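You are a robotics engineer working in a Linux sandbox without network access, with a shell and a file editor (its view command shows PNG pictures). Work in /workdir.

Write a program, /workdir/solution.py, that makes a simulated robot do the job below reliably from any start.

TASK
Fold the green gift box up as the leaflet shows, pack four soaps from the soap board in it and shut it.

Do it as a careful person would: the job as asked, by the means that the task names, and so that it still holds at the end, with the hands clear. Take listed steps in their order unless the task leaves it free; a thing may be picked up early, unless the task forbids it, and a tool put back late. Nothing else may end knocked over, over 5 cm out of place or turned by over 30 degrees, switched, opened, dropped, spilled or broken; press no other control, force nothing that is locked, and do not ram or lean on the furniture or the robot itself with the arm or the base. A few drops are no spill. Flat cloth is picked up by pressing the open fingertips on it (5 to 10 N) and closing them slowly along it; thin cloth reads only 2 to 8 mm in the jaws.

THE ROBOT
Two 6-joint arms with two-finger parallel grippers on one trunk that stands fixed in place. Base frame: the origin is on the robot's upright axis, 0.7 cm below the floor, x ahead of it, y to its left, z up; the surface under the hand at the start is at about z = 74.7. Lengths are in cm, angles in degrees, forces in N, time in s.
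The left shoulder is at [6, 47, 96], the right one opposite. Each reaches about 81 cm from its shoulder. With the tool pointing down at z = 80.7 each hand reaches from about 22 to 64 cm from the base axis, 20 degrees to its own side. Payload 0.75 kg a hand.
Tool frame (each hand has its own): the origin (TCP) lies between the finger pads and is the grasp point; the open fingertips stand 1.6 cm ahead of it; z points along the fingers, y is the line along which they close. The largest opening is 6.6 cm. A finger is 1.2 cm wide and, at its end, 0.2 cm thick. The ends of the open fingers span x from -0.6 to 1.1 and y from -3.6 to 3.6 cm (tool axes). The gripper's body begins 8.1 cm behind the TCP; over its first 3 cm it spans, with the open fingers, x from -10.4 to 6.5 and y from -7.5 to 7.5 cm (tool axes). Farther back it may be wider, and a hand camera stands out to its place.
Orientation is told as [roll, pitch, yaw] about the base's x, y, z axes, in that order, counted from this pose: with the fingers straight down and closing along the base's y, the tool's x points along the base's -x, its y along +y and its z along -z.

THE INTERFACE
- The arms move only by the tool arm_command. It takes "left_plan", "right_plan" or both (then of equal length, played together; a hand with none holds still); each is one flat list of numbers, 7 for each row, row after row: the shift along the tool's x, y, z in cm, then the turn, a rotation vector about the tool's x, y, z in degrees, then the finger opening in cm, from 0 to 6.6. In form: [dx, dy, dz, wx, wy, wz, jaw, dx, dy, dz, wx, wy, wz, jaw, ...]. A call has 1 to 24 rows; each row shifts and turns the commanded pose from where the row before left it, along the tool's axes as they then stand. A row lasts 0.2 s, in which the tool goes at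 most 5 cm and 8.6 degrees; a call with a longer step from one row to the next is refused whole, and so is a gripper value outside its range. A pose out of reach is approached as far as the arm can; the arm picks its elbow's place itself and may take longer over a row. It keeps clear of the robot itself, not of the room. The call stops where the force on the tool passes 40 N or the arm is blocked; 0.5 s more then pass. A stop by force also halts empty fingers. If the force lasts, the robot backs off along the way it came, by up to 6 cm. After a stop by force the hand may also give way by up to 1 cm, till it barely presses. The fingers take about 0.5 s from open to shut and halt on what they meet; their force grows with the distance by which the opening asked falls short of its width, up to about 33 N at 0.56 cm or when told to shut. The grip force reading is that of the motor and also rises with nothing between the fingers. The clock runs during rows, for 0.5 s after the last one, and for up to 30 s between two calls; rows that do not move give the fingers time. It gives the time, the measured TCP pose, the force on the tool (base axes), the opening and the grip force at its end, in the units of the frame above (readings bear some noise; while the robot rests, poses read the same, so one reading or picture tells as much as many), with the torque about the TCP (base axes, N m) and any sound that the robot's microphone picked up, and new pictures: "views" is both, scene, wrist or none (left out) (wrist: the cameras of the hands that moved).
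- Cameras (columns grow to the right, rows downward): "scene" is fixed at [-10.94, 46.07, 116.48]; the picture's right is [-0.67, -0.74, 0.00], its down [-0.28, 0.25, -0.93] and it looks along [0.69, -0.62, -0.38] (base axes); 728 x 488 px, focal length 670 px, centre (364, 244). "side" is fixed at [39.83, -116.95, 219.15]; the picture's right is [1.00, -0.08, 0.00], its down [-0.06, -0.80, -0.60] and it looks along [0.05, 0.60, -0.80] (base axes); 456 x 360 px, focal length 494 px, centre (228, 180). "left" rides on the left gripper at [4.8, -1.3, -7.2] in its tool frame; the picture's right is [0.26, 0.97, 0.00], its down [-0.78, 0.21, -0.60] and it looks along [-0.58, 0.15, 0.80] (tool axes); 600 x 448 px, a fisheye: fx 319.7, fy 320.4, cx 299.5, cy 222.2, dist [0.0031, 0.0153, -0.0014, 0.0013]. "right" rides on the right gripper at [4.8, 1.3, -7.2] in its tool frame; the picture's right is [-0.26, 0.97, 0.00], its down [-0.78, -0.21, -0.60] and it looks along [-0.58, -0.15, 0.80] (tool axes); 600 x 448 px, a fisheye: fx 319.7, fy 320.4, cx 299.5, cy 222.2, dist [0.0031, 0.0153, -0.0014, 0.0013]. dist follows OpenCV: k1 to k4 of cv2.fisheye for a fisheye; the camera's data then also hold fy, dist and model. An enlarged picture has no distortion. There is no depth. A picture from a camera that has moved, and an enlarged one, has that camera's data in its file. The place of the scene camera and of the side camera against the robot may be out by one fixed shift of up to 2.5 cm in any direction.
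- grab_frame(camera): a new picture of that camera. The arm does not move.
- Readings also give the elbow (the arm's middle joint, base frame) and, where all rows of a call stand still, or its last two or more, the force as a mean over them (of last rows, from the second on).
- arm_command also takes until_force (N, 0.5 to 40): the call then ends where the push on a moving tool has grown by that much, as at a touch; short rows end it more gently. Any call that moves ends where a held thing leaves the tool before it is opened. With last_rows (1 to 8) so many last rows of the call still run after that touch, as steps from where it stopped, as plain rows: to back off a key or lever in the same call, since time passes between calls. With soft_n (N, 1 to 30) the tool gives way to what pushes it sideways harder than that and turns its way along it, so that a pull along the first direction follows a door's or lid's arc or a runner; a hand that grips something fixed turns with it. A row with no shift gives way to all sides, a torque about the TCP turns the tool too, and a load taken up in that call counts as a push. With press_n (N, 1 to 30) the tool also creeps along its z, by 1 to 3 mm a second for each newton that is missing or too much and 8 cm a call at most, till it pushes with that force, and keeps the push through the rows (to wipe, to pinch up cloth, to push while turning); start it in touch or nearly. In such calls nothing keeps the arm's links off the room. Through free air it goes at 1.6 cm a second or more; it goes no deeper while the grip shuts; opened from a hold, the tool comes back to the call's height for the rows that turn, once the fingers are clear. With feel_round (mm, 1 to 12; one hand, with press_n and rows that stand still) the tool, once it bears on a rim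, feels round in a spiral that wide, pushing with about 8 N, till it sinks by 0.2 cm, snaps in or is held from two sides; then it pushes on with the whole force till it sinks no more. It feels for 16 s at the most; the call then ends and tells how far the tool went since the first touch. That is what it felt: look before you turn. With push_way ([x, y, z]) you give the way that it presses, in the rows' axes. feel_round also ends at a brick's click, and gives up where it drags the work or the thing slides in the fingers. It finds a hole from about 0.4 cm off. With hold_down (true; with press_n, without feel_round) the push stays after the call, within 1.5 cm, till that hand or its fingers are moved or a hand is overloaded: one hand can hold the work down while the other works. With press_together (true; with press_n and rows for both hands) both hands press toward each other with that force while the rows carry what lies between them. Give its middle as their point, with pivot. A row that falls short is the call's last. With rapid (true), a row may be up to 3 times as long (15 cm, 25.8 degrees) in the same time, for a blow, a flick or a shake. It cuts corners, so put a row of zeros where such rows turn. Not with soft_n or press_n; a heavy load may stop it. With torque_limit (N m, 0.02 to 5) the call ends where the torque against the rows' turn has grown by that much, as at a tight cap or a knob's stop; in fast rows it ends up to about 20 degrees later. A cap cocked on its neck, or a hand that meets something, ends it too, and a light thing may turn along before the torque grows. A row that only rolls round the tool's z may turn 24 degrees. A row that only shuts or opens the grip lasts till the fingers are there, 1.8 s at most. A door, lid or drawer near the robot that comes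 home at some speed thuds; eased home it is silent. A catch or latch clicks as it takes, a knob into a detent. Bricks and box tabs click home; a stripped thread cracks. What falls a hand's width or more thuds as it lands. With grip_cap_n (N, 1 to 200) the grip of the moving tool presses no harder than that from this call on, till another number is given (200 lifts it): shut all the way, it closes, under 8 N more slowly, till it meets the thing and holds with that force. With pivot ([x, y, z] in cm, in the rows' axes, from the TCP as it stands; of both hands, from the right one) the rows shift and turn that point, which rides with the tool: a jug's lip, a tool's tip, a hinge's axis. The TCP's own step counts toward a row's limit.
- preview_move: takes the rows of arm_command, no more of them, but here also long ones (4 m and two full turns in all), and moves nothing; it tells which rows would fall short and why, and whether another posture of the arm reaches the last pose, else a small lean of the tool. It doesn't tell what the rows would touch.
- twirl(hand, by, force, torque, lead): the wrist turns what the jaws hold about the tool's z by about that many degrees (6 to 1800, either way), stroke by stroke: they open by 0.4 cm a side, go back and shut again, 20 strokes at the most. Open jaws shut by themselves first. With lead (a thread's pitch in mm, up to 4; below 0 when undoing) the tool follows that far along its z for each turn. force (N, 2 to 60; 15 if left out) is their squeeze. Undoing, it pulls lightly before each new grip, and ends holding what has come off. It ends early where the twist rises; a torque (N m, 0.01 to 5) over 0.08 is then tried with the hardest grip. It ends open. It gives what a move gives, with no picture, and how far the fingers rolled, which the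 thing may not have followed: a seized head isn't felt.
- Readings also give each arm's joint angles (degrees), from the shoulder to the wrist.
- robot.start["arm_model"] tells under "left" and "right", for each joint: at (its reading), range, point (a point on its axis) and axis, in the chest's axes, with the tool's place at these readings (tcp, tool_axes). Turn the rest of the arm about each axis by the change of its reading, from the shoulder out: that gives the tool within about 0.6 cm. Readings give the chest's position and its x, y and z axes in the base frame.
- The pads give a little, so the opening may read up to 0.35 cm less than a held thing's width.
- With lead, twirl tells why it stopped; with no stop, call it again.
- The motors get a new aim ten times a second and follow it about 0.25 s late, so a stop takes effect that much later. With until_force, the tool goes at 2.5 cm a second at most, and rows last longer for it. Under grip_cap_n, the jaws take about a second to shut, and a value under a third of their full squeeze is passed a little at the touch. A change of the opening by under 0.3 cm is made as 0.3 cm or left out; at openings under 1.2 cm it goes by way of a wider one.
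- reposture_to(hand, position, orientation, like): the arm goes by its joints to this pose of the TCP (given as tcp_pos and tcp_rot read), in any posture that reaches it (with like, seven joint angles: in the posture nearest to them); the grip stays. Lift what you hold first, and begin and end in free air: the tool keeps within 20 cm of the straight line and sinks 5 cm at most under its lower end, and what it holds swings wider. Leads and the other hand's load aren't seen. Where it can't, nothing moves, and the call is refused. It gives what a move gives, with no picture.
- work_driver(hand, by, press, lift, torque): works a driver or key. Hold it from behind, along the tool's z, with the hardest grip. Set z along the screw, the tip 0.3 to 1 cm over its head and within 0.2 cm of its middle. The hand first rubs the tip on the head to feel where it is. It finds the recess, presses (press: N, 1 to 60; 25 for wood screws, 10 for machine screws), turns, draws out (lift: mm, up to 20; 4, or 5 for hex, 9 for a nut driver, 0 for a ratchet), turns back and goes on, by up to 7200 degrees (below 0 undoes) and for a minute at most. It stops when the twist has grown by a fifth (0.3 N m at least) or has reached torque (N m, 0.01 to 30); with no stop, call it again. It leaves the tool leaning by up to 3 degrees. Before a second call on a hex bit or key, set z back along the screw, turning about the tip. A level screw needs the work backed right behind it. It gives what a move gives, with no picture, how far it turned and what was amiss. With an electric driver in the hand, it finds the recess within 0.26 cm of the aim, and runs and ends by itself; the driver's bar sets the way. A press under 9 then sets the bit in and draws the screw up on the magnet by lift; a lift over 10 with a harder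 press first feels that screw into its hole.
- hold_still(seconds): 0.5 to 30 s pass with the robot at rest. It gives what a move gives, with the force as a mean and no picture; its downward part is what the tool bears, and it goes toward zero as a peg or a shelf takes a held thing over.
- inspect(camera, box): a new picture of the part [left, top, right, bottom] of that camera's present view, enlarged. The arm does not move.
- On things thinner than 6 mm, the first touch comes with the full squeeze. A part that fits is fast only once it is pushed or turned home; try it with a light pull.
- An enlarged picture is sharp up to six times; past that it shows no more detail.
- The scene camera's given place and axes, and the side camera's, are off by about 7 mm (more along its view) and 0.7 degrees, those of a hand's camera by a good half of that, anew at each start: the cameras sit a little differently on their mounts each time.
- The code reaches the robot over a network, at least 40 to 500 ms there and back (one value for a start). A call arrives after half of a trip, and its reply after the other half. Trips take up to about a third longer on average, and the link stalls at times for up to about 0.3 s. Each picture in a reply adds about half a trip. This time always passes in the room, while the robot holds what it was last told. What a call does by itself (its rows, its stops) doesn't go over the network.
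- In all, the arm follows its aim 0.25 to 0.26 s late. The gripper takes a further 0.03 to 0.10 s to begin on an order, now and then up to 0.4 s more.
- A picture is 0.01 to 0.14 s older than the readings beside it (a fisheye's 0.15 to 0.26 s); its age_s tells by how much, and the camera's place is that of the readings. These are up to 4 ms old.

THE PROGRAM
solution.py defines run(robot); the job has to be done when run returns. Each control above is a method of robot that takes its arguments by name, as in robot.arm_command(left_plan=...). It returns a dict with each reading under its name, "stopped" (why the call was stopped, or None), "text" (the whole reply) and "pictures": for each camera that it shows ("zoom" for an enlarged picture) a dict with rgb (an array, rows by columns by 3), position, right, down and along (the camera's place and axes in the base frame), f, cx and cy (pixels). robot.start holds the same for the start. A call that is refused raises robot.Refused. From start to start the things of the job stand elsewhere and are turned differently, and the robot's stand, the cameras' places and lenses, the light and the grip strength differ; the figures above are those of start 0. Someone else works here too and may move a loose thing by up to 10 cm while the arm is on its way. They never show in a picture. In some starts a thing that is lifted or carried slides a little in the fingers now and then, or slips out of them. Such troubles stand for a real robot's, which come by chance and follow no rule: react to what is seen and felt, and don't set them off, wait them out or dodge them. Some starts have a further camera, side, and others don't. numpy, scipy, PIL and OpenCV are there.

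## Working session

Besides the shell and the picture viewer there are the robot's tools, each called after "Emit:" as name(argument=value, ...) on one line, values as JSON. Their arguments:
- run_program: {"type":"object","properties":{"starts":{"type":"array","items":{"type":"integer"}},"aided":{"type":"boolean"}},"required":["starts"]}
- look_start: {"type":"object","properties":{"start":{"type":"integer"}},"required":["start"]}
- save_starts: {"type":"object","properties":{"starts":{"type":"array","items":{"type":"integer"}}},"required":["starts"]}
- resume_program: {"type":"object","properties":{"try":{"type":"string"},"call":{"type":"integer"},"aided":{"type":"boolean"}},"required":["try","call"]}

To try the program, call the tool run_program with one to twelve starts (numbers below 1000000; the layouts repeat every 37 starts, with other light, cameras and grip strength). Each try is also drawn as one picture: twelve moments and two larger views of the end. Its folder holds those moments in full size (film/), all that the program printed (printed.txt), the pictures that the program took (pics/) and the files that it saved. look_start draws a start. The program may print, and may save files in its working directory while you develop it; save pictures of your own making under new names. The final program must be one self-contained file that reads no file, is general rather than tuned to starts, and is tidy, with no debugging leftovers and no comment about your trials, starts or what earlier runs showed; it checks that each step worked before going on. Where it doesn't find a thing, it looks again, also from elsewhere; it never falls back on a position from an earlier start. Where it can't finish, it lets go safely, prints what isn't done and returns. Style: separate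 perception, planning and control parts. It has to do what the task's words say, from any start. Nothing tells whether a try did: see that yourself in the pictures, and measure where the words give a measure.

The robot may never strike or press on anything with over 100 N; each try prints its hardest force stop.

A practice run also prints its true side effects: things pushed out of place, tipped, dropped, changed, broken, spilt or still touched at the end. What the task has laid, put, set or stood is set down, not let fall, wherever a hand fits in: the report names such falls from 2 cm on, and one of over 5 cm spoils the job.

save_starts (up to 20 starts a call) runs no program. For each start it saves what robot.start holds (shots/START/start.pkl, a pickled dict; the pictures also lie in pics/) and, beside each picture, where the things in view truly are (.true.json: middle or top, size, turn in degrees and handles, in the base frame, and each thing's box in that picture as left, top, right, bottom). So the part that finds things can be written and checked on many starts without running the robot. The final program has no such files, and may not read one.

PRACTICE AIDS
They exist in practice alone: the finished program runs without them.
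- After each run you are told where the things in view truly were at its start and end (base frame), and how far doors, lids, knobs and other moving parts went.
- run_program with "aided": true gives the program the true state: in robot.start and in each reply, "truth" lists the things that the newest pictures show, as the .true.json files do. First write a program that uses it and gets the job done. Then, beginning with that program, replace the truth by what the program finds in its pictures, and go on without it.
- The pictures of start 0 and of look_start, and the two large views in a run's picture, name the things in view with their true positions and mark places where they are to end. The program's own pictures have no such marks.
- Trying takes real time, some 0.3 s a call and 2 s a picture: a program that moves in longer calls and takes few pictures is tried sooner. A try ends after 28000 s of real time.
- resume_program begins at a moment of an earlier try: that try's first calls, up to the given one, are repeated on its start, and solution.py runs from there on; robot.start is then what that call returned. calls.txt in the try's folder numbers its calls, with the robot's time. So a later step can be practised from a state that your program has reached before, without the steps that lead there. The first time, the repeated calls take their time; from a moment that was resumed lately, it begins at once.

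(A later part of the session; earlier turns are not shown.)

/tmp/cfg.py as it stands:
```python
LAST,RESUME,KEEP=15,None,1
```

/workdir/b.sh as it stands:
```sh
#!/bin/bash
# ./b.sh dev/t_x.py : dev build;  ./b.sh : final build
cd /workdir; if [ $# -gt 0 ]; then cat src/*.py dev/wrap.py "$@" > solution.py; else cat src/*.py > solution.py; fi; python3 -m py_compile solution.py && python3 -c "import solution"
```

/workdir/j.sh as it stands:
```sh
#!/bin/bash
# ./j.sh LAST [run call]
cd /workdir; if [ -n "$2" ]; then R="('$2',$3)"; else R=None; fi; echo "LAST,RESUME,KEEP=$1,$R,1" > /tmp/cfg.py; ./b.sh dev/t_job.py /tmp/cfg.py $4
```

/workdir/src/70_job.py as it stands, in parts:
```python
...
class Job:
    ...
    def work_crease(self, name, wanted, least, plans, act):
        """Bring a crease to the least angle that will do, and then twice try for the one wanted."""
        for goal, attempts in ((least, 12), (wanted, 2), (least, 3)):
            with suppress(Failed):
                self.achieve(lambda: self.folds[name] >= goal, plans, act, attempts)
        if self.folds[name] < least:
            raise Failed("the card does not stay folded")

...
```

```bash
cd /workdir && awk '/BEGIN 667/,/LOOK 683/' runs/096_start85/log.txt | cut -c1-150; awk '/BEGIN 775/,/LOOK 791/' runs/096_start85/log.txt | cut -c1-150|tail -10; awk '/BEGIN 823/,/LOOK 840/' runs/096_start85/log.txt | cut -c1-150 | tail -10; cat a.sh; ./a.sh 096; ./a.sh 095
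```

```text
BEGIN 667 right lift {'name': ('wing', 1), 'top': 176, 'flip': 1, 'lean': 25, 'along': 0}
  668 r at [ 11.2 -23.1   8.2] e [-0.1 -0.2 -0. ] F [-8  1  1] gap 6.6 /6.6 0.1 
  669 r at [ 11.2 -23.1   8.2] e [-0.1 -0.2 -0. ] F [-7  2  1] gap 6.6 /6.6 0.1 
LOOK 672 [ 38.  -23.4   0.1] [-0.1 -0.1 -0.2] 1s
  673 r at [ 11.2 -23.    1.2] e [-0.1 -0.1  0.1] F [-1  0  3] gap 6.6 /6.6 0.0 
  674 r at [ 11.1 -23.1   0.2] e [-0.2 -0.2 -0. ] F [ 3 -1 21] gap 6.6 /6.6 0.5 B=[ 37.7 -23.5  -0.3]
  675 r at [ 10.9 -23.1   0.2] e [-0.  -0.2 -0. ] F [ 7 -3 19] gap 6.05 /5.1 7.1 
  676 r at [  9.4 -23.1   1.8] e [-0.5 -0.2 -0.3] F [ 1 -1 18] gap 4.42 /4.3 0.0 w+=0
  677 r at [  9.8 -23.2   2.3] e [-0.3 -0.3 -0.1] F [-6  0 16] gap 5.64 /5.7 0.1 
  678 r at [ 10.4 -23.    2.7] e [ 0.  -0.1  0. ] F [-3  0 -2] gap 6.56 /6.6 0.1 B=[ 37.9 -23.5   0. ]
  679 r at [ 11.2 -23.1   0.8] e [-0.  -0.2 -0. ] F [-6  1  6] gap 6.56 /6.6 0.1 B=[ 37.8 -23.5  -0. ]
  680 r at [ 10.8 -22.8   8.4] e [-0.4  0.1 -0.2] F [-1  1 -5] gap 6.6 /6.6 0.0 B=[ 37.8 -23.4  -0.2]
LOOK 683 [ 38.2 -23.2   0.1] [-0.  -0.  -0.2] w+=2(0) 1s
LOOK 780 [ 39.6 -23.3   0.6] [-0.1 -0.1 -0.1] 1s
  781 r at [ 11.3 -22.7   1.2] e [0.1 0.2 0.1] F [0 1 2] gap 6.6 /6.6 0.1 B=[ 39.3 -23.4   0.1]
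  782 r at [ 11.2 -22.8   0.1] e [-0.1  0.1 -0. ] F [ 1  0 14] gap 6.6 /6.6 0.0 
  783 r at [ 10.9 -22.8   0.1] e [ 0.   0.1 -0. ] F [ 6  1 18] gap 5.95 /5.1 5.6 B=[ 39.3 -23.4  -0. ]
  784 r at [  9.6 -22.8   1.7] e [-0.3  0.1 -0.3] F [-1  0 17] gap 4.05 /4.3 0.0 B=[ 39.5 -23.5   0.3]
  785 r at [ 10.1 -22.8   2.2] e [0.1 0.1 0. ] F [-8  1 14] gap 5.61 /5.7 0.0 B=[ 39.5 -23.6   0.3]
  786 r at [ 10.7 -22.9   2.6] e [ 0.4 -0.   0. ] F [-2  1 -4] gap 6.6 /6.6 0.0 B=[ 39.8 -23.8   0.3]
  787 r at [ 11.  -23.    0.8] e [-0.2 -0.1  0.1] F [-7 -1  3] gap 6.6 /6.6 0.0 B=[ 39.6 -23.9  -0. ]
  788 r at [ 11.3 -23.    8.4] e [ 0.  -0.1 -0.1] F [-1  0 -5] gap 6.6 /6.6 0.1 
LOOK 791 [ 39.9 -23.8   0.5] [-0.1 -0.1  0. ] w+=6(5) 2s
831   !! ['stopped in row 7 (right hand): the held thing left the tool; the commanded pose is now the measured one']
832   !! ['stopped in row 1 (right hand): the held thing left the tool; the commanded pose is now the measured one']
  832 r at [  9.8 -23.    1.8] e [0. 0. 0.] F [1 1 3] gap 4.22 /4.2 0.2 w+=21 B=[ 40.1 -24.   -0.5]
  833 r at [  9.6 -23.    1.7] e [-0.2 -0.1 -0.3] F [11  0 13] gap 4.01 /4.2 0.0 B=[ 40.  -23.9  -0.5]
  833 r at [  9.6 -23.    1.7] e [-0.2 -0.1 -0.3] F [11  0 13] gap 4.01 /4.2 0.0 
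  834 r at [  9.8 -22.9   2.2] e [-0.2 -0.   0. ] F [ 3  0 10] gap 5.41 /5.6 0.1 B=[ 39.8 -23.9  -0.9]
  835 r at [ 10.3 -22.9   2.6] e [0.  0.  0.1] F [-6  0  4] gap 6.56 /6.6 0.1 B=[ 39.9 -23.9  -0.6]
  836 r at [ 10.8 -23.    0.6] e [-0.4 -0.1 -0. ] F [-5 -1  8] gap 6.56 /6.6 0.0 B=[ 39.7 -24.   -1.1]
  837 r at [ 10.8 -23.    7.6] e [-0.4 -0.1 -0.9] F [-1  1 -4] gap 6.6 /6.6 0.0 B=[ 39.6 -24.   -1.5]
LOOK 840 [ 40.  -23.8  -1. ] [-0.1 -0.1 -0.1] w+=23(21) 2s
#!/bin/bash
# ./a.sh run : crease readings after each lift stroke (seen/true)
cd /workdir; python3 - $1 <<'P'
import glob,re,sys
for d in sorted(glob.glob('runs/%s*'%sys.argv[1]),key=lambda d:int(d.split('start')[1])):
    o='';cur=last=None;k=0
    for l in open(d+'/log.txt'):
        if l.startswith('BEGIN'):
            cur=None
            if ' lift ' in l:
                c=eval(l[l.index('{'):]);n=c['name'];cur=n[:2] if isinstance(n,str) else n[0][0]+'+-'[n[1]<0];k=0;tag=f"{cur}{l.split()[2][0].upper()}{c['lean'] or ''}"
                if tag!=last: o+=' '+tag+':';last=tag
        elif l.startswith('LOOK') and cur:
            k+=1;m=re.search(' '+re.escape(cur)+r'=(-?\d+)(?:\((-?\d+)\))?',l)
            if k==2 and m: o+=m[1]+(f'/{m[2]}' if m[2] and abs(int(m[1])-int(m[2]))>5 else '')+','
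    print(d.split('start')[1],o)
P
76  s+R:22,33,46,79,88, s-R:21,32,42,79,90, inR:14,22,29, flR:-0,25,43,55, w+R-12:20,39,86,97, w-R:22,39,87,98,
77  s+R:21,33,45, s+R-12:79, s+R:89, s-R:21,32,46,80, s-R-12:89, inR:13,20,26, flR:23,46,53, w+R-12:25,43,90, w-R:24,40,87,97,
78  s-R:21,33, s-R-12:46, s-R-25:77, s-R:89, s+R:20,31,40,79,88, inR:14,21,27, flR:26,53/45, w+R-12:8,26,42,86,97, w-R:24,41,90,
79  s+R:20,30,37,72,85, s-R:21,32,46,80,89, inR:14,23,29, flR:26,42,57, w+R-12:23,45,84,96, w-R:24,52,92,
82  s-R:21,29,44,76, s-R12:87, s+R12:19,30,43,75,87, inR:13,23,29, flR:25,46,55, w+R12:23,37,68,95, w-R:12,30,72,97,
84  s+R:22,34,48,80,89, s-R:20,33,47,80,92, inR:15,23,30, flR:27,47,55, w+R-12:25,43,90, w-R12:-1,22, w-R:42,90,
85  s+R:5,20,30,44,74,83, s-R:20,32,46,79,79, s-R-12:85, inR:13,24,30, flR:3,28,50, w+R25:2,4,4, w+R-12:6, w+R25:6,7,6, w+R-12:6, w+R25:6, w+R-12:8,23, w+R25:37, w+R-12:69,94, w-R:25,46,90,
86  s+R:22,32,47,79,88, s-R:4,24,34,47,80,90, inR:14,24,29, flR:27,47,56, w+R-12:21,40,87,96, w-R:25,41,88,98,
87  s+R:16,30,38,79,88, s-R:6,26,38,78,82,87, inR:6,14,19,26/20, flR:3,26,45,55, w+R25:23, w+R-12:48,89,97, w-R-12:2,19, w-R:34,84,98,
88  s+R:21,31,48,80,88, s-R:20,30,36, s-R-12:74, s-R:87, inR:14,22,28, flR:25,45,53, w+R-12:19,38,86, w+R:98, w-R:26,43,91,
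89  s-R25:20, s-R12:31, s-R25:42,76, s-R12:87, s+R-12:19,31,39,76,88, inR-25:5,4,5, inR:17,25, flR25:4,25,42,55, w+R:23,39,83,95, w-R:24,41,87,98,
90 
74  s-R:21,33,43,73, s-R-12:77, s-R:78, s+R-12:22,34,48,80,86, inR:14,22,28, flR:10,30,52, w+R12:16,34, w+R-25:71, w+R-12:95, w-R:18,37,72,97,
75  s+R12:11,26, s+R:34,74,87, s-R:20,32,45, s-R-12:79,85, inR:15,24,30, flR:0,0,26,49, w+R-12:27,46,88,96, w-R:18,37,87,97,
78  s-R:22,34, s-R-12:74, s-R:88, s+R:19,32,47,79,88, inR:13,21,26, flR:24,48, w+R-12:18,34,73,96, w-R:22,41,90,
80  s+R-12:21,31,43,77,86, s-R:0,5,21,29,39,74,90, inR-12:12,19, inR:25, flR:24,41,52, w+R-12:19,26,29,42,41,84, w+R:97, w-R:25,42,87,99,
81  s-R:16,31, s-R-12:42, s-R:75,90, s+R:20,31,39,73,87, inR:14,22,27, flR-25:27, flR:50, w+R-12:10, w+R25:29, w+R-12:59,95, w-R:24,44,89,98,
83  s+R:21,32,46,76,86, s-R:0,21,31,43,72,84, inR:14,22,30, flR:6,28,52, w+R-12:20,37,85,98, w-R:23,42,85,98,
89  s-R25:20,31,43, s-R12:72,86, s+R-12:4,22,32,46,79, s+R:88,
91  s+R:20,31,43,77,89, s-R:21,34,48,80,88, inR:16,24,31, flR:26,44,54, w+R-12:22,43,86,97, w-R:25,43,91,
94  s+R-12:20,32,43,74,86, s-R:22,30,34,72,91, inR:17,28, flR:25,44,54, w+R:9,28,71, w+R12:95, w-R:19,38,82,97,
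95  s+R:23,34,73,85, s-R:-0,-0,4,24,36,72,82,88, inR:13,20,27, flR:4,28,51, w+R-12:17,37,69,97, w-R:25,43,92,
101  s+R:12, s+R-12:27, s+R:37, s+R-12:77,87, s-R:7,24,35,74,93, inR:14,24,29, flR:22,42,53, w+R12:24, w+R25:49, w+R-12:91, w-R:23,40,87,98,
104  s+R-12:18,29,36,73,88, s-R:6,21,30,42,78,91, inR:14,22,28, flR:18,35,58, w+R12:22,39, w+R-25:71, w+R-12:96, w-R:26,44,91,
```

```bash
cd /workdir && sed -i 's/((least, 12), (wanted, 2), (least, 3))/((least, 20), (wanted, 2), (least, 3))/' src/70_job.py && ./j.sh 15
```

```text
(no output)
```

Emit:
run_program(starts=[124,127,92,93,96,100,1027,103,106,108,109,110], aided=true)

```text
start 124: the program ran to its end; ended at 2626 s after 1125 calls; force stops 1, the hardest at 46 N; side effects: none; picture: runs/102_start124/film.png
truly, at the start (base frame, cm): green gift box middle [28.4, -14.2, 73.4], turned -167.0 degrees; soap middle [35.9, 16.4, 75.1], turned -165.0 degrees; green gift box inside top [28.5, -14.4, 73.6], turned -167.0 degrees; soap middle [28.3, 37.9, 75.1], turned -161.0 degrees; soap middle [31.3, 30.9, 75.1], turned -166.0 degrees; soap middle [32.9, 23.4, 75.1], turned -162.0 degrees; green gift box wall top middle [25.4, -0.6, 73.4], turned to -0.0 degrees (shut 90.0, open 0.0); green gift box front wall middle [26.0, -3.6, 73.4], turned to -0.0 degrees (shut 90.0, open 0.0); green gift box inner wall middle [24.7, 2.4, 73.4], turned to -0.0 degrees (shut 90.0, open 0.0); green gift box left front ear middle [38.2, -1.0, 73.4], turned to -0.0 degrees (shut 90.0, open 0.0); soap board middle [32.1, 27.1, 73.7], turned -163.0 degrees; green gift box right front ear middle [14.0, -6.5, 73.4], turned to -0.0 degrees (shut 90.0, open 0.0); green gift box left side middle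 [40.5, -11.5, 73.4], turned to 0.0 degrees (shut 90.0, open 0.0); green gift box right side middle [16.3, -17.0, 73.4], turned to -0.0 degrees (shut 90.0, open 0.0); green gift box back wall middle [30.8, -24.9, 73.4], turned to -0.0 degrees (shut 90.0, open 0.0); green gift box left back ear middle [42.9, -22.0, 73.4], turned to 0.0 degrees (shut 90.0, open 0.0)
truly, at the end (base frame, cm): green gift box inside top [36.7, -14.5, 73.6], turned -168.0 degrees; green gift box right back ear middle [31.7, -23.4, 76.2], turned to 89.5 degrees (shut 90.0, open 0.0); soap board middle [32.1, 27.1, 73.7], turned -163.0 degrees; green gift box back wall middle [38.4, -22.4, 76.2], turned to 87.8 degrees (shut 90.0, open 0.0); green gift box right lid wing middle [27.7, -16.6, 76.6], turned to 89.5 degrees (shut 90.0, open 0.0); green gift box lid middle [36.8, -15.0, 78.7], turned to 93.8 degrees (shut 90.0, open 0.0); green gift box right side middle [27.2, -16.3, 76.2], turned to 89.7 degrees (shut 90.0, open 0.0)
truly, parts that move: green gift box wall top turns from 90 (shut) to 0 (open) degrees: -0 at the start, -0.2 to 84.4 on the way, 84.2 at the end; green gift box front wall turns from 90 (shut) to 0 (open) degrees: -0 at the start, -2.6 to 90.5 on the way, 89.5 at the end; green gift box inner wall turns from 90 (shut) to 0 (open) degrees: -0 at the start, -0 to 127.9 on the way, 95 at the end; green gift box left front ear turns from 90 (shut) to 0 (open) degrees: -0 at the start, -27.9 to 142.2 on the way, 89.6 at the end; green gift box right front ear turns from 90 (shut) to 0 (open) degrees: -0 at the start, -51.7 to 145.5 on the way, 89.6 at the end; green gift box left side turns from 90 (shut) to 0 (open) degrees: 0 at the start, 0 to 148.4 on the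 way, 89.7 at the end; green gift box right side turns from 90 (shut) to 0 (open) degrees: -0 at the start, -0 to 155 on the way, 89.7 at the end; green gift box back wall turns from 90 (shut) to 0 (open) degrees: -0 at the start, -1.8 to 90.5 on the way, 87.8 at the end

start 127: the program ran to its end; ended at 2867 s after 1433 calls; force stops 0; side effects: none; picture: runs/102_start127/film.png
truly, at the start (base frame, cm): green gift box middle [26.4, -16.8, 73.5], turned -179.0 degrees; soap middle [34.7, 34.0, 75.2], turned -168.0 degrees; green gift box inside top [26.4, -17.0, 73.7], turned -179.0 degrees; soap middle [39.4, 11.7, 75.2], turned -172.0 degrees; soap middle [37.3, 19.1, 75.2], turned -169.0 degrees; soap middle [36.8, 26.7, 75.2], turned -173.0 degrees; green gift box left front ear middle [38.7, -5.9, 73.5], turned to -0.0 degrees (shut 90.0, open 0.0); green gift box front wall middle [26.3, -5.9, 73.5], turned to -0.0 degrees (shut 90.0, open 0.0); green gift box wall top middle [26.2, -2.8, 73.5], turned to -0.0 degrees (shut 90.0, open 0.0); green gift box inner wall middle [26.2, 0.2, 73.5], turned to -0.0 degrees (shut 90.0, open 0.0); green gift box left side middle [38.9, -16.7, 73.5], turned to 0.0 degrees (shut 90.0, open 0.0); soap board middle [37.0, 22.9, 73.8], turned -170.0 degrees; green gift box right front ear middle [13.9, -6.2, 73.5], turned to -0.0 degrees (shut 90.0, open 0.0); green gift box left back ear middle [39.0, -27.4, 73.5], turned to 0.0 degrees (shut 90.0, open 0.0); gift box leaflet middle [63.2, -16.0, 86.6], turned -101.0 degrees; green gift box back wall middle [26.6, -27.8, 73.5], turned to -0.0 degrees (shut 90.0, open 0.0)
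truly, at the end (base frame, cm): green gift box middle [40.1, -6.6, 73.5], turned 157.0 degrees; green gift box inside top [40.1, -6.7, 73.7], turned 157.0 degrees; soap board middle [37.2, 23.3, 73.8], turned -170.0 degrees; green gift box back wall middle [36.9, -14.2, 76.3], turned to 87.8 degrees (shut 90.0, open 0.0)
truly, parts that move: green gift box left front ear turns from 90 (shut) to 0 (open) degrees: -0 at the start, -28.1 to 141.4 on the way, 89.6 at the end; green gift box front wall turns from 90 (shut) to 0 (open) degrees: -0 at the start, -1.4 to 90.6 on the way, 89.6 at the end; green gift box wall top turns from 90 (shut) to 0 (open) degrees: -0 at the start, -0.1 to 81 on the way, 77.2 at the end; green gift box inner wall turns from 90 (shut) to 0 (open) degrees: -0 at the start, -0 to 122.4 on the way, 101.9 at the end; green gift box left side turns from 90 (shut) to 0 (open) degrees: 0 at the start, 0 to 148.4 on the way, 89.6 at the end; green gift box right front ear turns from 90 (shut) to 0 (open) degrees: -0 at the start, -39.5 to 141.7 on the way, 89.6 at the end; green gift box left back ear turns from 90 (shut) to 0 (open) degrees: 0 at the start, -28.5 to 146 on the way, 90.2 at the end; green gift box back wall turns from 90 (shut) to 0 (open) degrees: -0 at the start, -1.6 to 90.5 on the way, 87.8 at the end

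start 92: the program ran to its end; ended at 2344 s after 1078 calls; force stops 0; side effects: none; picture: runs/102_start92/film.png
truly, at the start (base frame, cm): green gift box middle [32.1, -19.0, 74.7], turned 174.0 degrees; soap middle [49.8, 6.4, 76.3], turned 40.0 degrees; green gift box inside top [32.1, -19.2, 74.8], turned 174.0 degrees; soap middle [39.4, 17.5, 76.3], turned 41.0 degrees; soap middle [45.2, 12.5, 76.3], turned 44.0 degrees; soap middle [55.6, 1.4, 76.3], turned 45.0 degrees; soap board middle [47.5, 9.4, 74.9], turned 43.0 degrees; green gift box inner wall middle [34.0, -2.1, 74.7], turned to -0.0 degrees (shut 90.0, open 0.0); green gift box wall top middle [33.7, -5.1, 74.7], turned to -0.0 degrees (shut 90.0, open 0.0); green gift box left side middle [44.4, -20.4, 74.7], turned to 0.0 degrees (shut 90.0, open 0.0); green gift box back wall middle [30.9, -29.9, 74.7], turned to -0.0 degrees (shut 90.0, open 0.0); green gift box left back ear middle [43.2, -31.1, 74.7], turned to 0.0 degrees (shut 90.0, open 0.0); green gift box front wall middle [33.3, -8.1, 74.7], turned to -0.0 degrees (shut 90.0, open 0.0); green gift box left front ear middle [45.6, -9.7, 74.7], turned to -0.0 degrees (shut 90.0, open 0.0); green gift box right front ear middle [21.0, -6.9, 74.7], turned to -0.0 degrees (shut 90.0, open 0.0); green gift box right side middle [19.8, -17.6, 74.7], turned to 0.0 degrees (shut 90.0, open 0.0)
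truly, at the end (base frame, cm): green gift box inside top [35.1, -16.2, 74.8], turned 169.0 degrees; green gift box back wall middle [33.6, -24.1, 77.4], turned to 87.8 degrees (shut 90.0, open 0.0); green gift box lid middle [35.0, -16.7, 80.0], turned to 93.5 degrees (shut 90.0, open 0.0); green gift box left lid wing middle [43.9, -18.1, 77.9], turned to 96.0 degrees (shut 90.0, open 0.0); green gift box right lid wing middle [26.0, -14.7, 77.9], turned to 90.2 degrees (shut 90.0, open 0.0); green gift box left side middle [44.6, -17.8, 77.4], turned to 89.6 degrees (shut 90.0, open 0.0); green gift box right side middle [25.7, -14.2, 77.4], turned to 89.6 degrees (shut 90.0, open 0.0); gift box leaflet middle [67.5, -34.1, 87.8], turned -107.0 degrees
truly, parts that move: green gift box inner wall turns from 90 (shut) to 0 (open) degrees: -0 at the start, -0 to 123.7 on the way, 101.6 at the end; green gift box wall top turns from 90 (shut) to 0 (open) degrees: -0 at the start, -0.1 to 80.4 on the way, 77.5 at the end; green gift box left side turns from 90 (shut) to 0 (open) degrees: 0 at the start, 0 to 148.7 on the way, 89.6 at the end; green gift box back wall turns from 90 (shut) to 0 (open) degrees: -0 at the start, -1.9 to 90.5 on the way, 87.8 at the end; green gift box left back ear turns from 90 (shut) to 0 (open) degrees: 0 at the start, -29.3 to 144.7 on the way, 90.6 at the end; green gift box front wall turns from 90 (shut) to 0 (open) degrees: -0 at the start, -2.1 to 90.5 on the way, 89.6 at the end; green gift box left front ear turns from 90 (shut) to 0 (open) degrees: -0 at the start, -28.9 to 138.3 on the way, 89.6 at the end; green gift box right front ear turns from 90 (shut) to 0 (open) degrees: -0 at the start, -73.1 to 141.1 on the way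, 89.6 at the end

start 93: the program ran to its end; ended at 2583 s after 1134 calls; force stops 0; side effects: none; picture: runs/102_start93/film.png
truly, at the start (base frame, cm): green gift box middle [46.5, -9.1, 74.4], turned -172.0 degrees; soap middle [39.2, 24.8, 76.0], turned 114.0 degrees; green gift box inside top [46.5, -9.3, 74.5], turned -172.0 degrees; soap middle [46.5, 27.0, 76.0], turned 110.0 degrees; soap middle [53.2, 30.6, 76.0], turned 115.0 degrees; soap middle [32.5, 21.1, 76.0], turned 111.0 degrees; soap board middle [42.9, 25.9, 74.6], turned 113.0 degrees; green gift box right front ear middle [32.7, -0.3, 74.4], turned to -0.0 degrees (shut 90.0, open 0.0); green gift box right side middle [34.2, -10.9, 74.4], turned to 0.0 degrees (shut 90.0, open 0.0); green gift box inner wall middle [44.0, 7.7, 74.4], turned to -0.0 degrees (shut 90.0, open 0.0); green gift box front wall middle [44.9, 1.7, 74.4], turned to -0.0 degrees (shut 90.0, open 0.0); green gift box wall top middle [44.5, 4.7, 74.4], turned to -0.0 degrees (shut 90.0, open 0.0); green gift box right back ear middle [35.7, -21.5, 74.4], turned to 0.0 degrees (shut 90.0, open 0.0); orange towel middle [70.6, 39.3, 76.9], its own corners [[78.2, 29.0, 74.4], [66.1, 39.1, 74.6], [73.7, 44.3, 78.0], [76.0, 32.7, 78.5]], 17% lying open; green gift box back wall middle [48.0, -19.9, 74.4], turned to -0.0 degrees (shut 90.0, open 0.0); green gift box left front ear middle [57.2, 3.3, 74.4], turned to -0.0 degrees (shut 90.0, open 0.0)
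truly, at the end (base frame, cm): green gift box middle [41.1, -13.4, 74.4], turned -166.0 degrees; green gift box inside top [41.1, -13.6, 74.5], turned -166.0 degrees; green gift box right back ear middle [36.5, -22.7, 77.1], turned to 89.5 degrees (shut 90.0, open 0.0); soap board middle [42.9, 25.9, 74.6], turned 113.0 degrees; green gift box back wall middle [43.1, -21.4, 77.1], turned to 87.8 degrees (shut 90.0, open 0.0); green gift box right lid wing middle [32.5, -16.0, 77.6], turned to 97.3 degrees (shut 90.0, open 0.0); green gift box right side middle [31.7, -15.8, 77.1], turned to 89.7 degrees (shut 90.0, open 0.0); green gift box lid middle [41.3, -14.1, 79.7], turned to 93.6 degrees (shut 90.0, open 0.0)
truly, parts that move: green gift box right front ear turns from 90 (shut) to 0 (open) degrees: -0 at the start, -47.4 to 141.8 on the way, 89.6 at the end; green gift box right side turns from 90 (shut) to 0 (open) degrees: 0 at the start, 0 to 153.7 on the way, 89.7 at the end; green gift box inner wall turns from 90 (shut) to 0 (open) degrees: -0 at the start, -0 to 125.2 on the way, 100.3 at the end; green gift box front wall turns from 90 (shut) to 0 (open) degrees: -0 at the start, -1.1 to 90.5 on the way, 89.6 at the end; green gift box wall top turns from 90 (shut) to 0 (open) degrees: -0 at the start, -0.1 to 80.8 on the way, 78.8 at the end; green gift box right back ear turns from 90 (shut) to 0 (open) degrees: 0 at the start, -47.7 to 149.8 on the way, 89.5 at the end; green gift box back wall turns from 90 (shut) to 0 (open) degrees: -0 at the start, -1.8 to 90.6 on the way, 87.8 at the end; green gift box left front ear turns from 90 (shut) to 0 (open) degrees: -0 at the start, -23.4 to 134.9 on the way, 89.6 at the end

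start 96: the program ran to its end; ended at 2356 s after 1183 calls; force stops 1, the hardest at 42 N; side effects: none; picture: runs/102_start96/film.png
truly, at the start (base frame, cm): green gift box middle [35.2, -16.0, 74.3], turned 163.0 degrees; soap middle [36.6, 11.9, 75.9], turned 102.0 degrees; green gift box inside top [35.1, -16.1, 74.4], turned 163.0 degrees; soap middle [58.5, 18.1, 75.9], turned 106.0 degrees; soap middle [51.3, 15.5, 75.9], turned 101.0 degrees; soap middle [43.7, 14.5, 75.9], turned 105.0 degrees; green gift box right side middle [23.3, -12.3, 74.3], turned to 0.0 degrees (shut 90.0, open 0.0); green gift box front wall middle [38.4, -5.5, 74.3], turned to -0.0 degrees (shut 90.0, open 0.0); green gift box back wall middle [32.0, -26.4, 74.3], turned to -0.0 degrees (shut 90.0, open 0.0); green gift box wall top middle [39.3, -2.6, 74.3], turned to -0.0 degrees (shut 90.0, open 0.0); green gift box right front ear middle [26.5, -2.0, 74.3], turned to -0.0 degrees (shut 90.0, open 0.0); green gift box right back ear middle [20.2, -22.6, 74.3], turned to 0.0 degrees (shut 90.0, open 0.0); green gift box left side middle [47.1, -19.6, 74.3], turned to 0.0 degrees (shut 90.0, open 0.0); soap board middle [47.5, 15.0, 74.5], turned 104.0 degrees; green gift box inner wall middle [40.2, 0.3, 74.3], turned to -0.0 degrees (shut 90.0, open 0.0); green gift box left front ear middle [50.2, -9.3, 74.3], turned to -0.0 degrees (shut 90.0, open 0.0)
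truly, at the end (base frame, cm): green gift box inside top [42.6, -5.2, 74.4], turned 152.0 degrees; gift box leaflet middle [64.8, -40.8, 87.4], turned -117.0 degrees; green gift box back wall middle [38.8, -12.3, 77.0], turned to 88.0 degrees (shut 90.0, open 0.0)
truly, parts that move: green gift box right side turns from 90 (shut) to 0 (open) degrees: 0 at the start, 0 to 148.2 on the way, 89.6 at the end; green gift box front wall turns from 90 (shut) to 0 (open) degrees: -0 at the start, -0.8 to 90.5 on the way, 89.6 at the end; green gift box back wall turns from 90 (shut) to 0 (open) degrees: -0 at the start, -2.3 to 90.5 on the way, 88 at the end; green gift box wall top turns from 90 (shut) to 0 (open) degrees: -0 at the start, -0.1 to 80.6 on the way, 80.2 at the end; green gift box right front ear turns from 90 (shut) to 0 (open) degrees: -0 at the start, -27.8 to 139.5 on the way, 89.6 at the end; green gift box right back ear turns from 90 (shut) to 0 (open) degrees: 0 at the start, -27.8 to 151 on the way, 89.5 at the end; green gift box left side turns from 90 (shut) to 0 (open) degrees: 0 at the start, 0 to 146 on the way, 89.6 at the end; green gift box inner wall turns from 90 (shut) to 0 (open) degrees: -0 at the start, -0 to 123.9 on the way, 98.9 at the end

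start 100: the program ran to its end; ended at 2422 s after 1202 calls; force stops 0; side effects: none; picture: runs/102_start100/film.png
truly, at the start (base frame, cm): green gift box middle [33.5, -27.0, 73.4], turned 153.0 degrees; soap middle [44.6, 6.4, 75.0], turned -81.0 degrees; green gift box inside top [33.4, -27.1, 73.5], turned 153.0 degrees; soap middle [52.0, 8.2, 75.0], turned -84.0 degrees; soap middle [29.5, 4.4, 75.0], turned -80.0 degrees; soap middle [37.0, 6.2, 75.0], turned -85.0 degrees; green gift box left side middle [44.5, -32.7, 73.4], turned to 0.0 degrees (shut 90.0, open 0.0); green gift box back wall middle [28.5, -36.7, 73.4], turned to -0.0 degrees (shut 90.0, open 0.0); soap board middle [40.8, 6.3, 73.6], turned -82.0 degrees; green gift box left back ear middle [39.6, -42.2, 73.4], turned to 0.0 degrees (shut 90.0, open 0.0); green gift box front wall middle [38.5, -17.3, 73.4], turned to -0.0 degrees (shut 90.0, open 0.0); green gift box left front ear middle [49.5, -23.1, 73.4], turned to -0.0 degrees (shut 90.0, open 0.0); green gift box right side middle [22.5, -21.3, 73.4], turned to 0.0 degrees (shut 90.0, open 0.0); green gift box wall top middle [39.9, -14.5, 73.4], turned to -0.0 degrees (shut 90.0, open 0.0); green gift box right back ear middle [17.6, -30.8, 73.4], turned to 0.0 degrees (shut 90.0, open 0.0); green gift box inner wall middle [41.3, -11.8, 73.4], turned to -0.0 degrees (shut 90.0, open 0.0)
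truly, at the end (base frame, cm): green gift box inside top [35.2, -16.8, 73.5], turned -171.0 degrees; green gift box right back ear middle [29.8, -25.4, 76.1], turned to 89.5 degrees (shut 90.0, open 0.0); green gift box back wall middle [36.5, -24.7, 76.1], turned to 87.8 degrees (shut 90.0, open 0.0); green gift box lid middle [35.2, -17.3, 78.7], turned to 93.2 degrees (shut 90.0, open 0.0); green gift box right lid wing middle [26.1, -18.5, 76.6], turned to 90.1 degrees (shut 90.0, open 0.0); green gift box right side middle [25.6, -18.2, 76.1], turned to 89.6 degrees (shut 90.0, open 0.0)
truly, parts that move: green gift box left side turns from 90 (shut) to 0 (open) degrees: 0 at the start, 0 to 149.5 on the way, 89.6 at the end; green gift box back wall turns from 90 (shut) to 0 (open) degrees: -0 at the start, -1.9 to 90.5 on the way, 87.8 at the end; green gift box left back ear turns from 90 (shut) to 0 (open) degrees: 0 at the start, -32.6 to 146.4 on the way, 91.6 at the end; green gift box front wall turns from 90 (shut) to 0 (open) degrees: -0 at the start, -2.3 to 90.5 on the way, 89.6 at the end; green gift box left front ear turns from 90 (shut) to 0 (open) degrees: -0 at the start, -32.2 to 142.1 on the way, 89.6 at the end; green gift box right side turns from 90 (shut) to 0 (open) degrees: 0 at the start, 0 to 152.1 on the way, 89.6 at the end; green gift box wall top turns from 90 (shut) to 0 (open) degrees: -0 at the start, -0.1 to 80.4 on the way, 77.2 at the end; green gift box right back ear turns from 90 (shut) to 0 (open) degrees: 0 at the start, -41.8 to 151.2 on the way, 89.5 at the end

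start 1027: the program ran to its end; ended at 2675 s after 1302 calls; force stops 0; side effects: none; picture: runs/102_start1027/film.png
truly, at the start (base frame, cm): green gift box middle [35.0, -13.8, 73.3], turned -143.0 degrees; soap middle [26.7, 14.3, 75.0], turned -7.0 degrees; green gift box inside top [35.1, -13.9, 73.5], turned -143.0 degrees; soap middle [29.5, 36.9, 75.0], turned -11.0 degrees; soap middle [29.1, 29.3, 75.0], turned -8.0 degrees; soap middle [27.1, 21.9, 75.0], turned -12.0 degrees; soap board middle [28.1, 25.6, 73.6], turned -9.0 degrees; green gift box wall top middle [26.6, -2.5, 73.3], turned to -0.0 degrees (shut 90.0, open 0.0); green gift box front wall middle [28.5, -5.0, 73.3], turned to -0.0 degrees (shut 90.0, open 0.0); green gift box inner wall middle [24.8, -0.1, 73.3], turned to 0.0 degrees (shut 90.0, open 0.0); green gift box left front ear middle [38.5, 2.3, 73.3], turned to -0.0 degrees (shut 90.0, open 0.0); green gift box right front ear middle [18.6, -12.6, 73.3], turned to -0.0 degrees (shut 90.0, open 0.0); green gift box left side middle [45.0, -6.3, 73.3], turned to 0.0 degrees (shut 90.0, open 0.0); green gift box right side middle [25.1, -21.2, 73.3], turned to 0.0 degrees (shut 90.0, open 0.0); orange towel middle [66.5, 34.6, 75.8], its own corners [[73.2, 23.7, 73.3], [62.0, 34.7, 73.5], [70.0, 39.3, 76.9], [71.3, 27.6, 77.4]], 17% lying open; green gift box back wall middle [41.6, -22.5, 73.3], turned to -0.0 degrees (shut 90.0, open 0.0)
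truly, at the end (base frame, cm): green gift box inside top [41.5, -15.3, 73.5], turned -177.0 degrees; green gift box right back ear middle [35.2, -23.3, 76.1], turned to 89.5 degrees (shut 90.0, open 0.0); soap board middle [28.1, 25.6, 73.6], turned -9.0 degrees; green gift box back wall middle [41.9, -23.3, 76.1], turned to 87.8 degrees (shut 90.0, open 0.0); green gift box lid middle [41.5, -15.8, 78.7], turned to 93.0 degrees (shut 90.0, open 0.0); green gift box right lid wing middle [32.6, -16.0, 76.6], turned to 97.6 degrees (shut 90.0, open 0.0); green gift box right side middle [31.8, -15.6, 76.1], turned to 89.6 degrees (shut 90.0, open 0.0)
truly, parts that move: green gift box wall top turns from 90 (shut) to 0 (open) degrees: -0 at the start, -0.1 to 82 on the way, 77.7 at the end; green gift box front wall turns from 90 (shut) to 0 (open) degrees: -0 at the start, -1.6 to 90.5 on the way, 89.6 at the end; green gift box inner wall turns from 90 (shut) to 0 (open) degrees: 0 at the start, 0 to 123.9 on the way, 101.3 at the end; green gift box left front ear turns from 90 (shut) to 0 (open) degrees: -0 at the start, -32.4 to 138 on the way, 89.6 at the end; green gift box right front ear turns from 90 (shut) to 0 (open) degrees: -0 at the start, -17.4 to 139.9 on the way, 89.6 at the end; green gift box left side turns from 90 (shut) to 0 (open) degrees: 0 at the start, -0.2 to 149.6 on the way, 89.6 at the end; green gift box right side turns from 90 (shut) to 0 (open) degrees: 0 at the start, 0 to 145.6 on the way, 89.6 at the end; green gift box back wall turns from 90 (shut) to 0 (open) degrees: -0 at the start, -2 to 90.5 on the way, 87.8 at the end

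start 103: the program ran to its end; ended at 2559 s after 1146 calls; force stops 0; side effects: none; picture: runs/102_start103/film.png
truly, at the start (base frame, cm): green gift box middle [39.1, -27.8, 74.4], turned 150.0 degrees; soap middle [51.6, 6.0, 76.1], turned -140.0 degrees; green gift box inside top [39.1, -27.9, 74.6], turned 150.0 degrees; soap middle [42.0, 17.8, 76.1], turned -139.0 degrees; soap middle [57.0, 0.6, 76.1], turned -143.0 degrees; soap middle [47.4, 12.4, 76.1], turned -144.0 degrees; green gift box left side middle [49.9, -34.0, 74.4], turned to -0.0 degrees (shut 90.0, open 0.0); green gift box left back ear middle [44.4, -43.3, 74.4], turned to 0.0 degrees (shut 90.0, open 0.0); green gift box left front ear middle [55.3, -24.7, 74.4], turned to -0.0 degrees (shut 90.0, open 0.0); green gift box back wall middle [33.6, -37.2, 74.4], turned to -0.0 degrees (shut 90.0, open 0.0); green gift box front wall middle [44.7, -18.3, 74.4], turned to -0.0 degrees (shut 90.0, open 0.0); green gift box wall top middle [46.2, -15.7, 74.4], turned to -0.0 degrees (shut 90.0, open 0.0); green gift box left lid wing middle [38.0, -52.2, 74.4], turned to 0.0 degrees (shut 90.0, open 0.0); green gift box inner wall middle [47.8, -13.0, 74.4], turned to -0.0 degrees (shut 90.0, open 0.0); green gift box right side middle [28.4, -21.5, 74.4], turned to -0.0 degrees (shut 90.0, open 0.0); green gift box lid middle [28.4, -46.2, 74.4], turned to -0.0 degrees (shut 90.0, open 0.0)
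truly, at the end (base frame, cm): green gift box middle [34.0, -15.8, 74.4], turned 167.0 degrees; green gift box inside top [34.0, -16.0, 74.6], turned 167.0 degrees; green gift box back wall middle [32.1, -23.9, 77.2], turned to 87.8 degrees (shut 90.0, open 0.0); green gift box lid middle [33.9, -16.5, 79.6], turned to 94.2 degrees (shut 90.0, open 0.0); green gift box left side middle [43.4, -18.1, 77.2], turned to 89.7 degrees (shut 90.0, open 0.0); green gift box right lid wing middle [25.3, -14.2, 77.5], turned to 97.3 degrees (shut 90.0, open 0.0); green gift box right side middle [24.6, -13.6, 77.2], turned to 89.7 degrees (shut 90.0, open 0.0)
truly, parts that move: green gift box left side turns from 90 (shut) to 0 (open) degrees: -0 at the start, -0 to 148.2 on the way, 89.7 at the end; green gift box left back ear turns from 90 (shut) to 0 (open) degrees: 0 at the start, -27.8 to 146 on the way, 89.6 at the end; green gift box left front ear turns from 90 (shut) to 0 (open) degrees: -0 at the start, -27.8 to 141.8 on the way, 89.6 at the end; green gift box back wall turns from 90 (shut) to 0 (open) degrees: -0 at the start, -1.9 to 90.5 on the way, 87.8 at the end; green gift box front wall turns from 90 (shut) to 0 (open) degrees: -0 at the start, -1.3 to 90.5 on the way, 89.5 at the end; green gift box wall top turns from 90 (shut) to 0 (open) degrees: -0 at the start, -0.1 to 84.7 on the way, 81.8 at the end; green gift box left lid wing turns from 90 (shut) to 0 (open) degrees: 0 at the start, 0 to 163.3 on the way, 96.4 at the end; green gift box inner wall turns from 90 (shut) to 0 (open) degrees: -0 at the start, -0 to 127.9 on the way, 97.4 at the end

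start 106: the program ran to its end; ended at 2373 s after 1051 calls; force stops 0; side effects: none; picture: runs/102_start106/film.png
truly, at the start (base frame, cm): green gift box middle [32.8, -36.0, 74.1], turned 179.0 degrees; soap middle [53.3, -2.2, 75.8], turned -115.0 degrees; green gift box inside top [32.8, -36.2, 74.3], turned 179.0 degrees; soap middle [39.3, 3.8, 75.8], turned -116.0 degrees; soap middle [32.0, 6.1, 75.8], turned -111.0 degrees; soap middle [46.0, 0.1, 75.8], turned -112.0 degrees; green gift box left back ear middle [44.9, -47.1, 74.1], turned to 0.0 degrees (shut 90.0, open 0.0); green gift box left side middle [45.2, -36.3, 74.1], turned to 0.0 degrees (shut 90.0, open 0.0); green gift box back wall middle [32.5, -46.9, 74.1], turned to -0.0 degrees (shut 90.0, open 0.0); soap board middle [42.6, 1.9, 74.4], turned -113.0 degrees; green gift box left front ear middle [45.4, -25.6, 74.1], turned to -0.0 degrees (shut 90.0, open 0.0); green gift box left lid wing middle [43.5, -58.0, 74.1], turned to 0.0 degrees (shut 90.0, open 0.0); green gift box lid middle [32.2, -57.3, 74.1], turned to 0.0 degrees (shut 90.0, open 0.0); green gift box front wall middle [33.1, -25.1, 74.1], turned to -0.0 degrees (shut 90.0, open 0.0); gift box leaflet middle [72.1, -32.6, 87.2], turned -100.0 degrees; green gift box wall top middle [33.1, -22.0, 74.1], turned to -0.0 degrees (shut 90.0, open 0.0)
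truly, at the end (base frame, cm): green gift box middle [37.7, -17.6, 74.1], turned 171.0 degrees; green gift box inside top [37.7, -17.7, 74.3], turned 171.0 degrees; green gift box back wall middle [36.4, -25.7, 76.9], turned to 87.8 degrees (shut 90.0, open 0.0); green gift box lid middle [37.6, -18.3, 79.5], turned to 93.2 degrees (shut 90.0, open 0.0); green gift box right lid wing middle [28.9, -16.5, 77.4], turned to 97.6 degrees (shut 90.0, open 0.0); green gift box right side middle [28.2, -16.0, 76.9], turned to 89.6 degrees (shut 90.0, open 0.0); green gift box left side middle [47.3, -19.1, 76.9], turned to 89.7 degrees (shut 90.0, open 0.0)
truly, parts that move: green gift box left back ear turns from 90 (shut) to 0 (open) degrees: 0 at the start, -31.7 to 146.2 on the way, 90 at the end; green gift box left side turns from 90 (shut) to 0 (open) degrees: 0 at the start, 0 to 149.3 on the way, 89.7 at the end; green gift box back wall turns from 90 (shut) to 0 (open) degrees: -0 at the start, -2.3 to 90.5 on the way, 87.8 at the end; green gift box left front ear turns from 90 (shut) to 0 (open) degrees: -0 at the start, -31.3 to 137.2 on the way, 89.9 at the end; green gift box left lid wing turns from 90 (shut) to 0 (open) degrees: 0 at the start, 0 to 163.4 on the way, 97.2 at the end; green gift box lid turns from 90 (shut) to 0 (open) degrees: 0 at the start, -2 to 93.2 on the way, 93.2 at the end; green gift box front wall turns from 90 (shut) to 0 (open) degrees: -0 at the start, -2.1 to 90.5 on the way, 89.7 at the end; green gift box wall top turns from 90 (shut) to 0 (open) degrees: -0 at the start, -0.1 to 81.5 on the way, 76.2 at the end

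start 108: the program ran to its end; ended at 2518 s after 1187 calls; force stops 2, the hardest at 40 N; side effects: none; picture: runs/102_start108/film.png
truly, at the start (base frame, cm): green gift box middle [38.1, -23.9, 73.4], turned 173.0 degrees; soap middle [36.1, 12.5, 75.1], turned 153.0 degrees; green gift box inside top [38.1, -24.1, 73.6], turned 173.0 degrees; soap middle [43.2, 26.0, 75.1], turned 154.0 degrees; soap middle [40.4, 18.9, 75.1], turned 149.0 degrees; soap middle [33.3, 5.4, 75.1], turned 150.0 degrees; soap board middle [38.2, 15.7, 73.7], turned 152.0 degrees; green gift box front wall middle [39.4, -13.1, 73.4], turned to -0.0 degrees (shut 90.0, open 0.0); green gift box wall top middle [39.7, -10.0, 73.4], turned to -0.0 degrees (shut 90.0, open 0.0); green gift box right front ear middle [27.0, -11.8, 73.4], turned to -0.0 degrees (shut 90.0, open 0.0); green gift box inner wall middle [40.1, -7.0, 73.4], turned to -0.0 degrees (shut 90.0, open 0.0); green gift box right side middle [25.8, -22.5, 73.4], turned to 0.0 degrees (shut 90.0, open 0.0); green gift box left front ear middle [51.7, -14.7, 73.4], turned to -0.0 degrees (shut 90.0, open 0.0); green gift box left side middle [50.5, -25.3, 73.4], turned to 0.0 degrees (shut 90.0, open 0.0); green gift box right back ear middle [24.6, -33.2, 73.4], turned to 0.0 degrees (shut 90.0, open 0.0); green gift box back wall middle [36.9, -34.8, 73.4], turned to -0.0 degrees (shut 90.0, open 0.0)
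truly, at the end (base frame, cm): green gift box inside top [37.2, -17.7, 73.6], turned -172.0 degrees; green gift box right back ear middle [31.6, -26.3, 76.2], turned to 89.5 degrees (shut 90.0, open 0.0); green gift box back wall middle [38.3, -25.7, 76.2], turned to 87.7 degrees (shut 90.0, open 0.0); green gift box lid middle [37.2, -18.3, 78.8], turned to 93.0 degrees (shut 90.0, open 0.0); green gift box right lid wing middle [28.1, -19.3, 76.7], turned to 91.0 degrees (shut 90.0, open 0.0); green gift box right side middle [27.6, -19.0, 76.2], turned to 89.7 degrees (shut 90.0, open 0.0); green gift box left lid wing middle [46.1, -16.7, 76.7], turned to 96.0 degrees (shut 90.0, open 0.0); soap board middle [38.2, 15.7, 73.7], turned 152.0 degrees
truly, parts that move: green gift box front wall turns from 90 (shut) to 0 (open) degrees: -0 at the start, -2 to 90.5 on the way, 89.5 at the end; green gift box wall top turns from 90 (shut) to 0 (open) degrees: -0 at the start, -0.1 to 85.7 on the way, 85.4 at the end; green gift box right front ear turns from 90 (shut) to 0 (open) degrees: -0 at the start, -51.5 to 140 on the way, 89.6 at the end; green gift box inner wall turns from 90 (shut) to 0 (open) degrees: -0 at the start, -0 to 126.4 on the way, 93.8 at the end; green gift box right side turns from 90 (shut) to 0 (open) degrees: 0 at the start, 0 to 155.1 on the way, 89.7 at the end; green gift box left front ear turns from 90 (shut) to 0 (open) degrees: -0 at the start, -27.8 to 139.4 on the way, 89.6 at the end; green gift box left side turns from 90 (shut) to 0 (open) degrees: 0 at the start, 0 to 148.3 on the way, 89.7 at the end; green gift box right back ear turns from 90 (shut) to 0 (open) degrees: 0 at the start, -51.8 to 149.7 on the way, 89.5 at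 the end

start 109: the program ran to its end; ended at 2311 s after 1107 calls; force stops 0; side effects: soap board was pushed out of place; picture: runs/102_start109/film.png
truly, at the start (base frame, cm): green gift box middle [54.0, -32.4, 73.6], turned 166.0 degrees; soap middle [52.7, 4.6, 75.3], turned -151.0 degrees; green gift box inside top [53.9, -32.6, 73.8], turned 166.0 degrees; soap middle [45.7, 18.0, 75.3], turned -150.0 degrees; soap middle [49.9, 11.7, 75.3], turned -155.0 degrees; soap middle [56.9, -1.8, 75.3], turned -154.0 degrees; green gift box right front ear middle [44.6, -18.9, 73.6], turned to -0.0 degrees (shut 90.0, open 0.0); green gift box right side middle [41.9, -29.3, 73.6], turned to 0.0 degrees (shut 90.0, open 0.0); soap board middle [51.3, 8.1, 73.9], turned -152.0 degrees; green gift box front wall middle [56.6, -21.8, 73.6], turned to -0.0 degrees (shut 90.0, open 0.0); green gift box right back ear middle [39.3, -39.8, 73.6], turned to 0.0 degrees (shut 90.0, open 0.0); green gift box wall top middle [57.4, -18.8, 73.6], turned to -0.0 degrees (shut 90.0, open 0.0); green gift box inner wall middle [58.2, -15.9, 73.6], turned to -0.0 degrees (shut 90.0, open 0.0); green gift box back wall middle [51.3, -43.0, 73.6], turned to -0.0 degrees (shut 90.0, open 0.0); green gift box right lid wing middle [37.7, -50.6, 73.6], turned to 0.0 degrees (shut 90.0, open 0.0); green gift box left front ear middle [68.6, -25.0, 73.6], turned to -0.0 degrees (shut 90.0, open 0.0)
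truly, at the end (base frame, cm): green gift box inside top [39.7, -16.0, 73.8], turned -180.0 degrees; green gift box right back ear middle [33.1, -23.8, 76.4], turned to 89.5 degrees (shut 90.0, open 0.0); green gift box back wall middle [39.8, -24.1, 76.4], turned to 87.8 degrees (shut 90.0, open 0.0); green gift box lid middle [39.7, -16.6, 78.9], turned to 94.3 degrees (shut 90.0, open 0.0); green gift box right lid wing middle [30.5, -16.4, 76.7], turned to 89.4 degrees (shut 90.0, open 0.0); green gift box right side middle [30.1, -15.9, 76.4], turned to 89.7 degrees (shut 90.0, open 0.0)
truly, parts that move: green gift box right front ear turns from 90 (shut) to 0 (open) degrees: -0 at the start, -4.1 to 145.7 on the way, 89.6 at the end; green gift box right side turns from 90 (shut) to 0 (open) degrees: 0 at the start, 0 to 136.6 on the way, 89.7 at the end; green gift box front wall turns from 90 (shut) to 0 (open) degrees: -0 at the start, -1.2 to 90.5 on the way, 89.6 at the end; green gift box right back ear turns from 90 (shut) to 0 (open) degrees: 0 at the start, -4 to 149.6 on the way, 89.5 at the end; green gift box wall top turns from 90 (shut) to 0 (open) degrees: -0 at the start, -0.1 to 81.1 on the way, 79.1 at the end; green gift box inner wall turns from 90 (shut) to 0 (open) degrees: -0 at the start, -0 to 122.3 on the way, 100 at the end; green gift box back wall turns from 90 (shut) to 0 (open) degrees: -0 at the start, -1.8 to 90.5 on the way, 87.8 at the end; green gift box right lid wing turns from 90 (shut) to 0 (open) degrees: 0 at the start, 0 to 151.4 on the way, 89.4 at the end

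start 110: the program ran to its end; ended at 2573 s after 1095 calls; force stops 0; side effects: none; picture: runs/102_start110/film.png
truly, at the start (base frame, cm): green gift box middle [40.9, -20.7, 74.0], turned 151.0 degrees; soap middle [32.9, 15.1, 75.6], turned 65.0 degrees; green gift box inside top [40.8, -20.8, 74.1], turned 151.0 degrees; soap middle [54.1, 6.8, 75.6], turned 69.0 degrees; soap middle [46.8, 9.1, 75.6], turned 64.0 degrees; soap middle [40.2, 12.8, 75.6], turned 68.0 degrees; soap board middle [43.5, 10.9, 74.2], turned 67.0 degrees; green gift box right front ear middle [35.2, -5.3, 74.0], turned to -0.0 degrees (shut 90.0, open 0.0); green gift box inner wall middle [49.1, -5.7, 74.0], turned to 0.0 degrees (shut 90.0, open 0.0); green gift box back wall middle [35.7, -30.3, 74.0], turned to -0.0 degrees (shut 90.0, open 0.0); green gift box right side middle [30.0, -14.7, 74.0], turned to 0.0 degrees (shut 90.0, open 0.0); green gift box wall top middle [47.6, -8.4, 74.0], turned to -0.0 degrees (shut 90.0, open 0.0); green gift box right back ear middle [24.9, -24.2, 74.0], turned to 0.0 degrees (shut 90.0, open 0.0); green gift box front wall middle [46.1, -11.1, 74.0], turned to -0.0 degrees (shut 90.0, open 0.0); green gift box left side middle [51.8, -26.6, 74.0], turned to -0.0 degrees (shut 90.0, open 0.0); green gift box left back ear middle [46.7, -36.1, 74.0], turned to 0.0 degrees (shut 90.0, open 0.0)
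truly, at the end (base frame, cm): green gift box middle [35.1, -17.1, 74.0], turned 171.0 degrees; green gift box inside top [35.0, -17.2, 74.1], turned 171.0 degrees; green gift box back wall middle [33.8, -25.2, 76.8], turned to 87.8 degrees (shut 90.0, open 0.0); green gift box lid middle [35.0, -17.8, 79.3], turned to 93.6 degrees (shut 90.0, open 0.0); green gift box right lid wing middle [26.2, -16.1, 77.2], turned to 98.3 degrees (shut 90.0, open 0.0); green gift box right side middle [25.5, -15.5, 76.8], turned to 89.6 degrees (shut 90.0, open 0.0); green gift box left side middle [44.6, -18.6, 76.8], turned to 89.6 degrees (shut 90.0, open 0.0)
truly, parts that move: green gift box right front ear turns from 90 (shut) to 0 (open) degrees: -0 at the start, -44.4 to 142.2 on the way, 89.6 at the end; green gift box inner wall turns from 90 (shut) to 0 (open) degrees: 0 at the start, 0 to 124.7 on the way, 102.3 at the end; green gift box back wall turns from 90 (shut) to 0 (open) degrees: -0 at the start, -1.9 to 90.5 on the way, 87.8 at the end; green gift box right side turns from 90 (shut) to 0 (open) degrees: 0 at the start, 0 to 152.9 on the way, 89.6 at the end; green gift box wall top turns from 90 (shut) to 0 (open) degrees: -0 at the start, -0.1 to 81 on the way, 76.8 at the end; green gift box right back ear turns from 90 (shut) to 0 (open) degrees: 0 at the start, -44.7 to 146.8 on the way, 89.5 at the end; green gift box front wall turns from 90 (shut) to 0 (open) degrees: -0 at the start, -1.4 to 90.5 on the way, 89.6 at the end; green gift box left side turns from 90 (shut) to 0 (open) degrees: -0 at the start, -0 to 148.3 on the way, 89.6 at the end
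```

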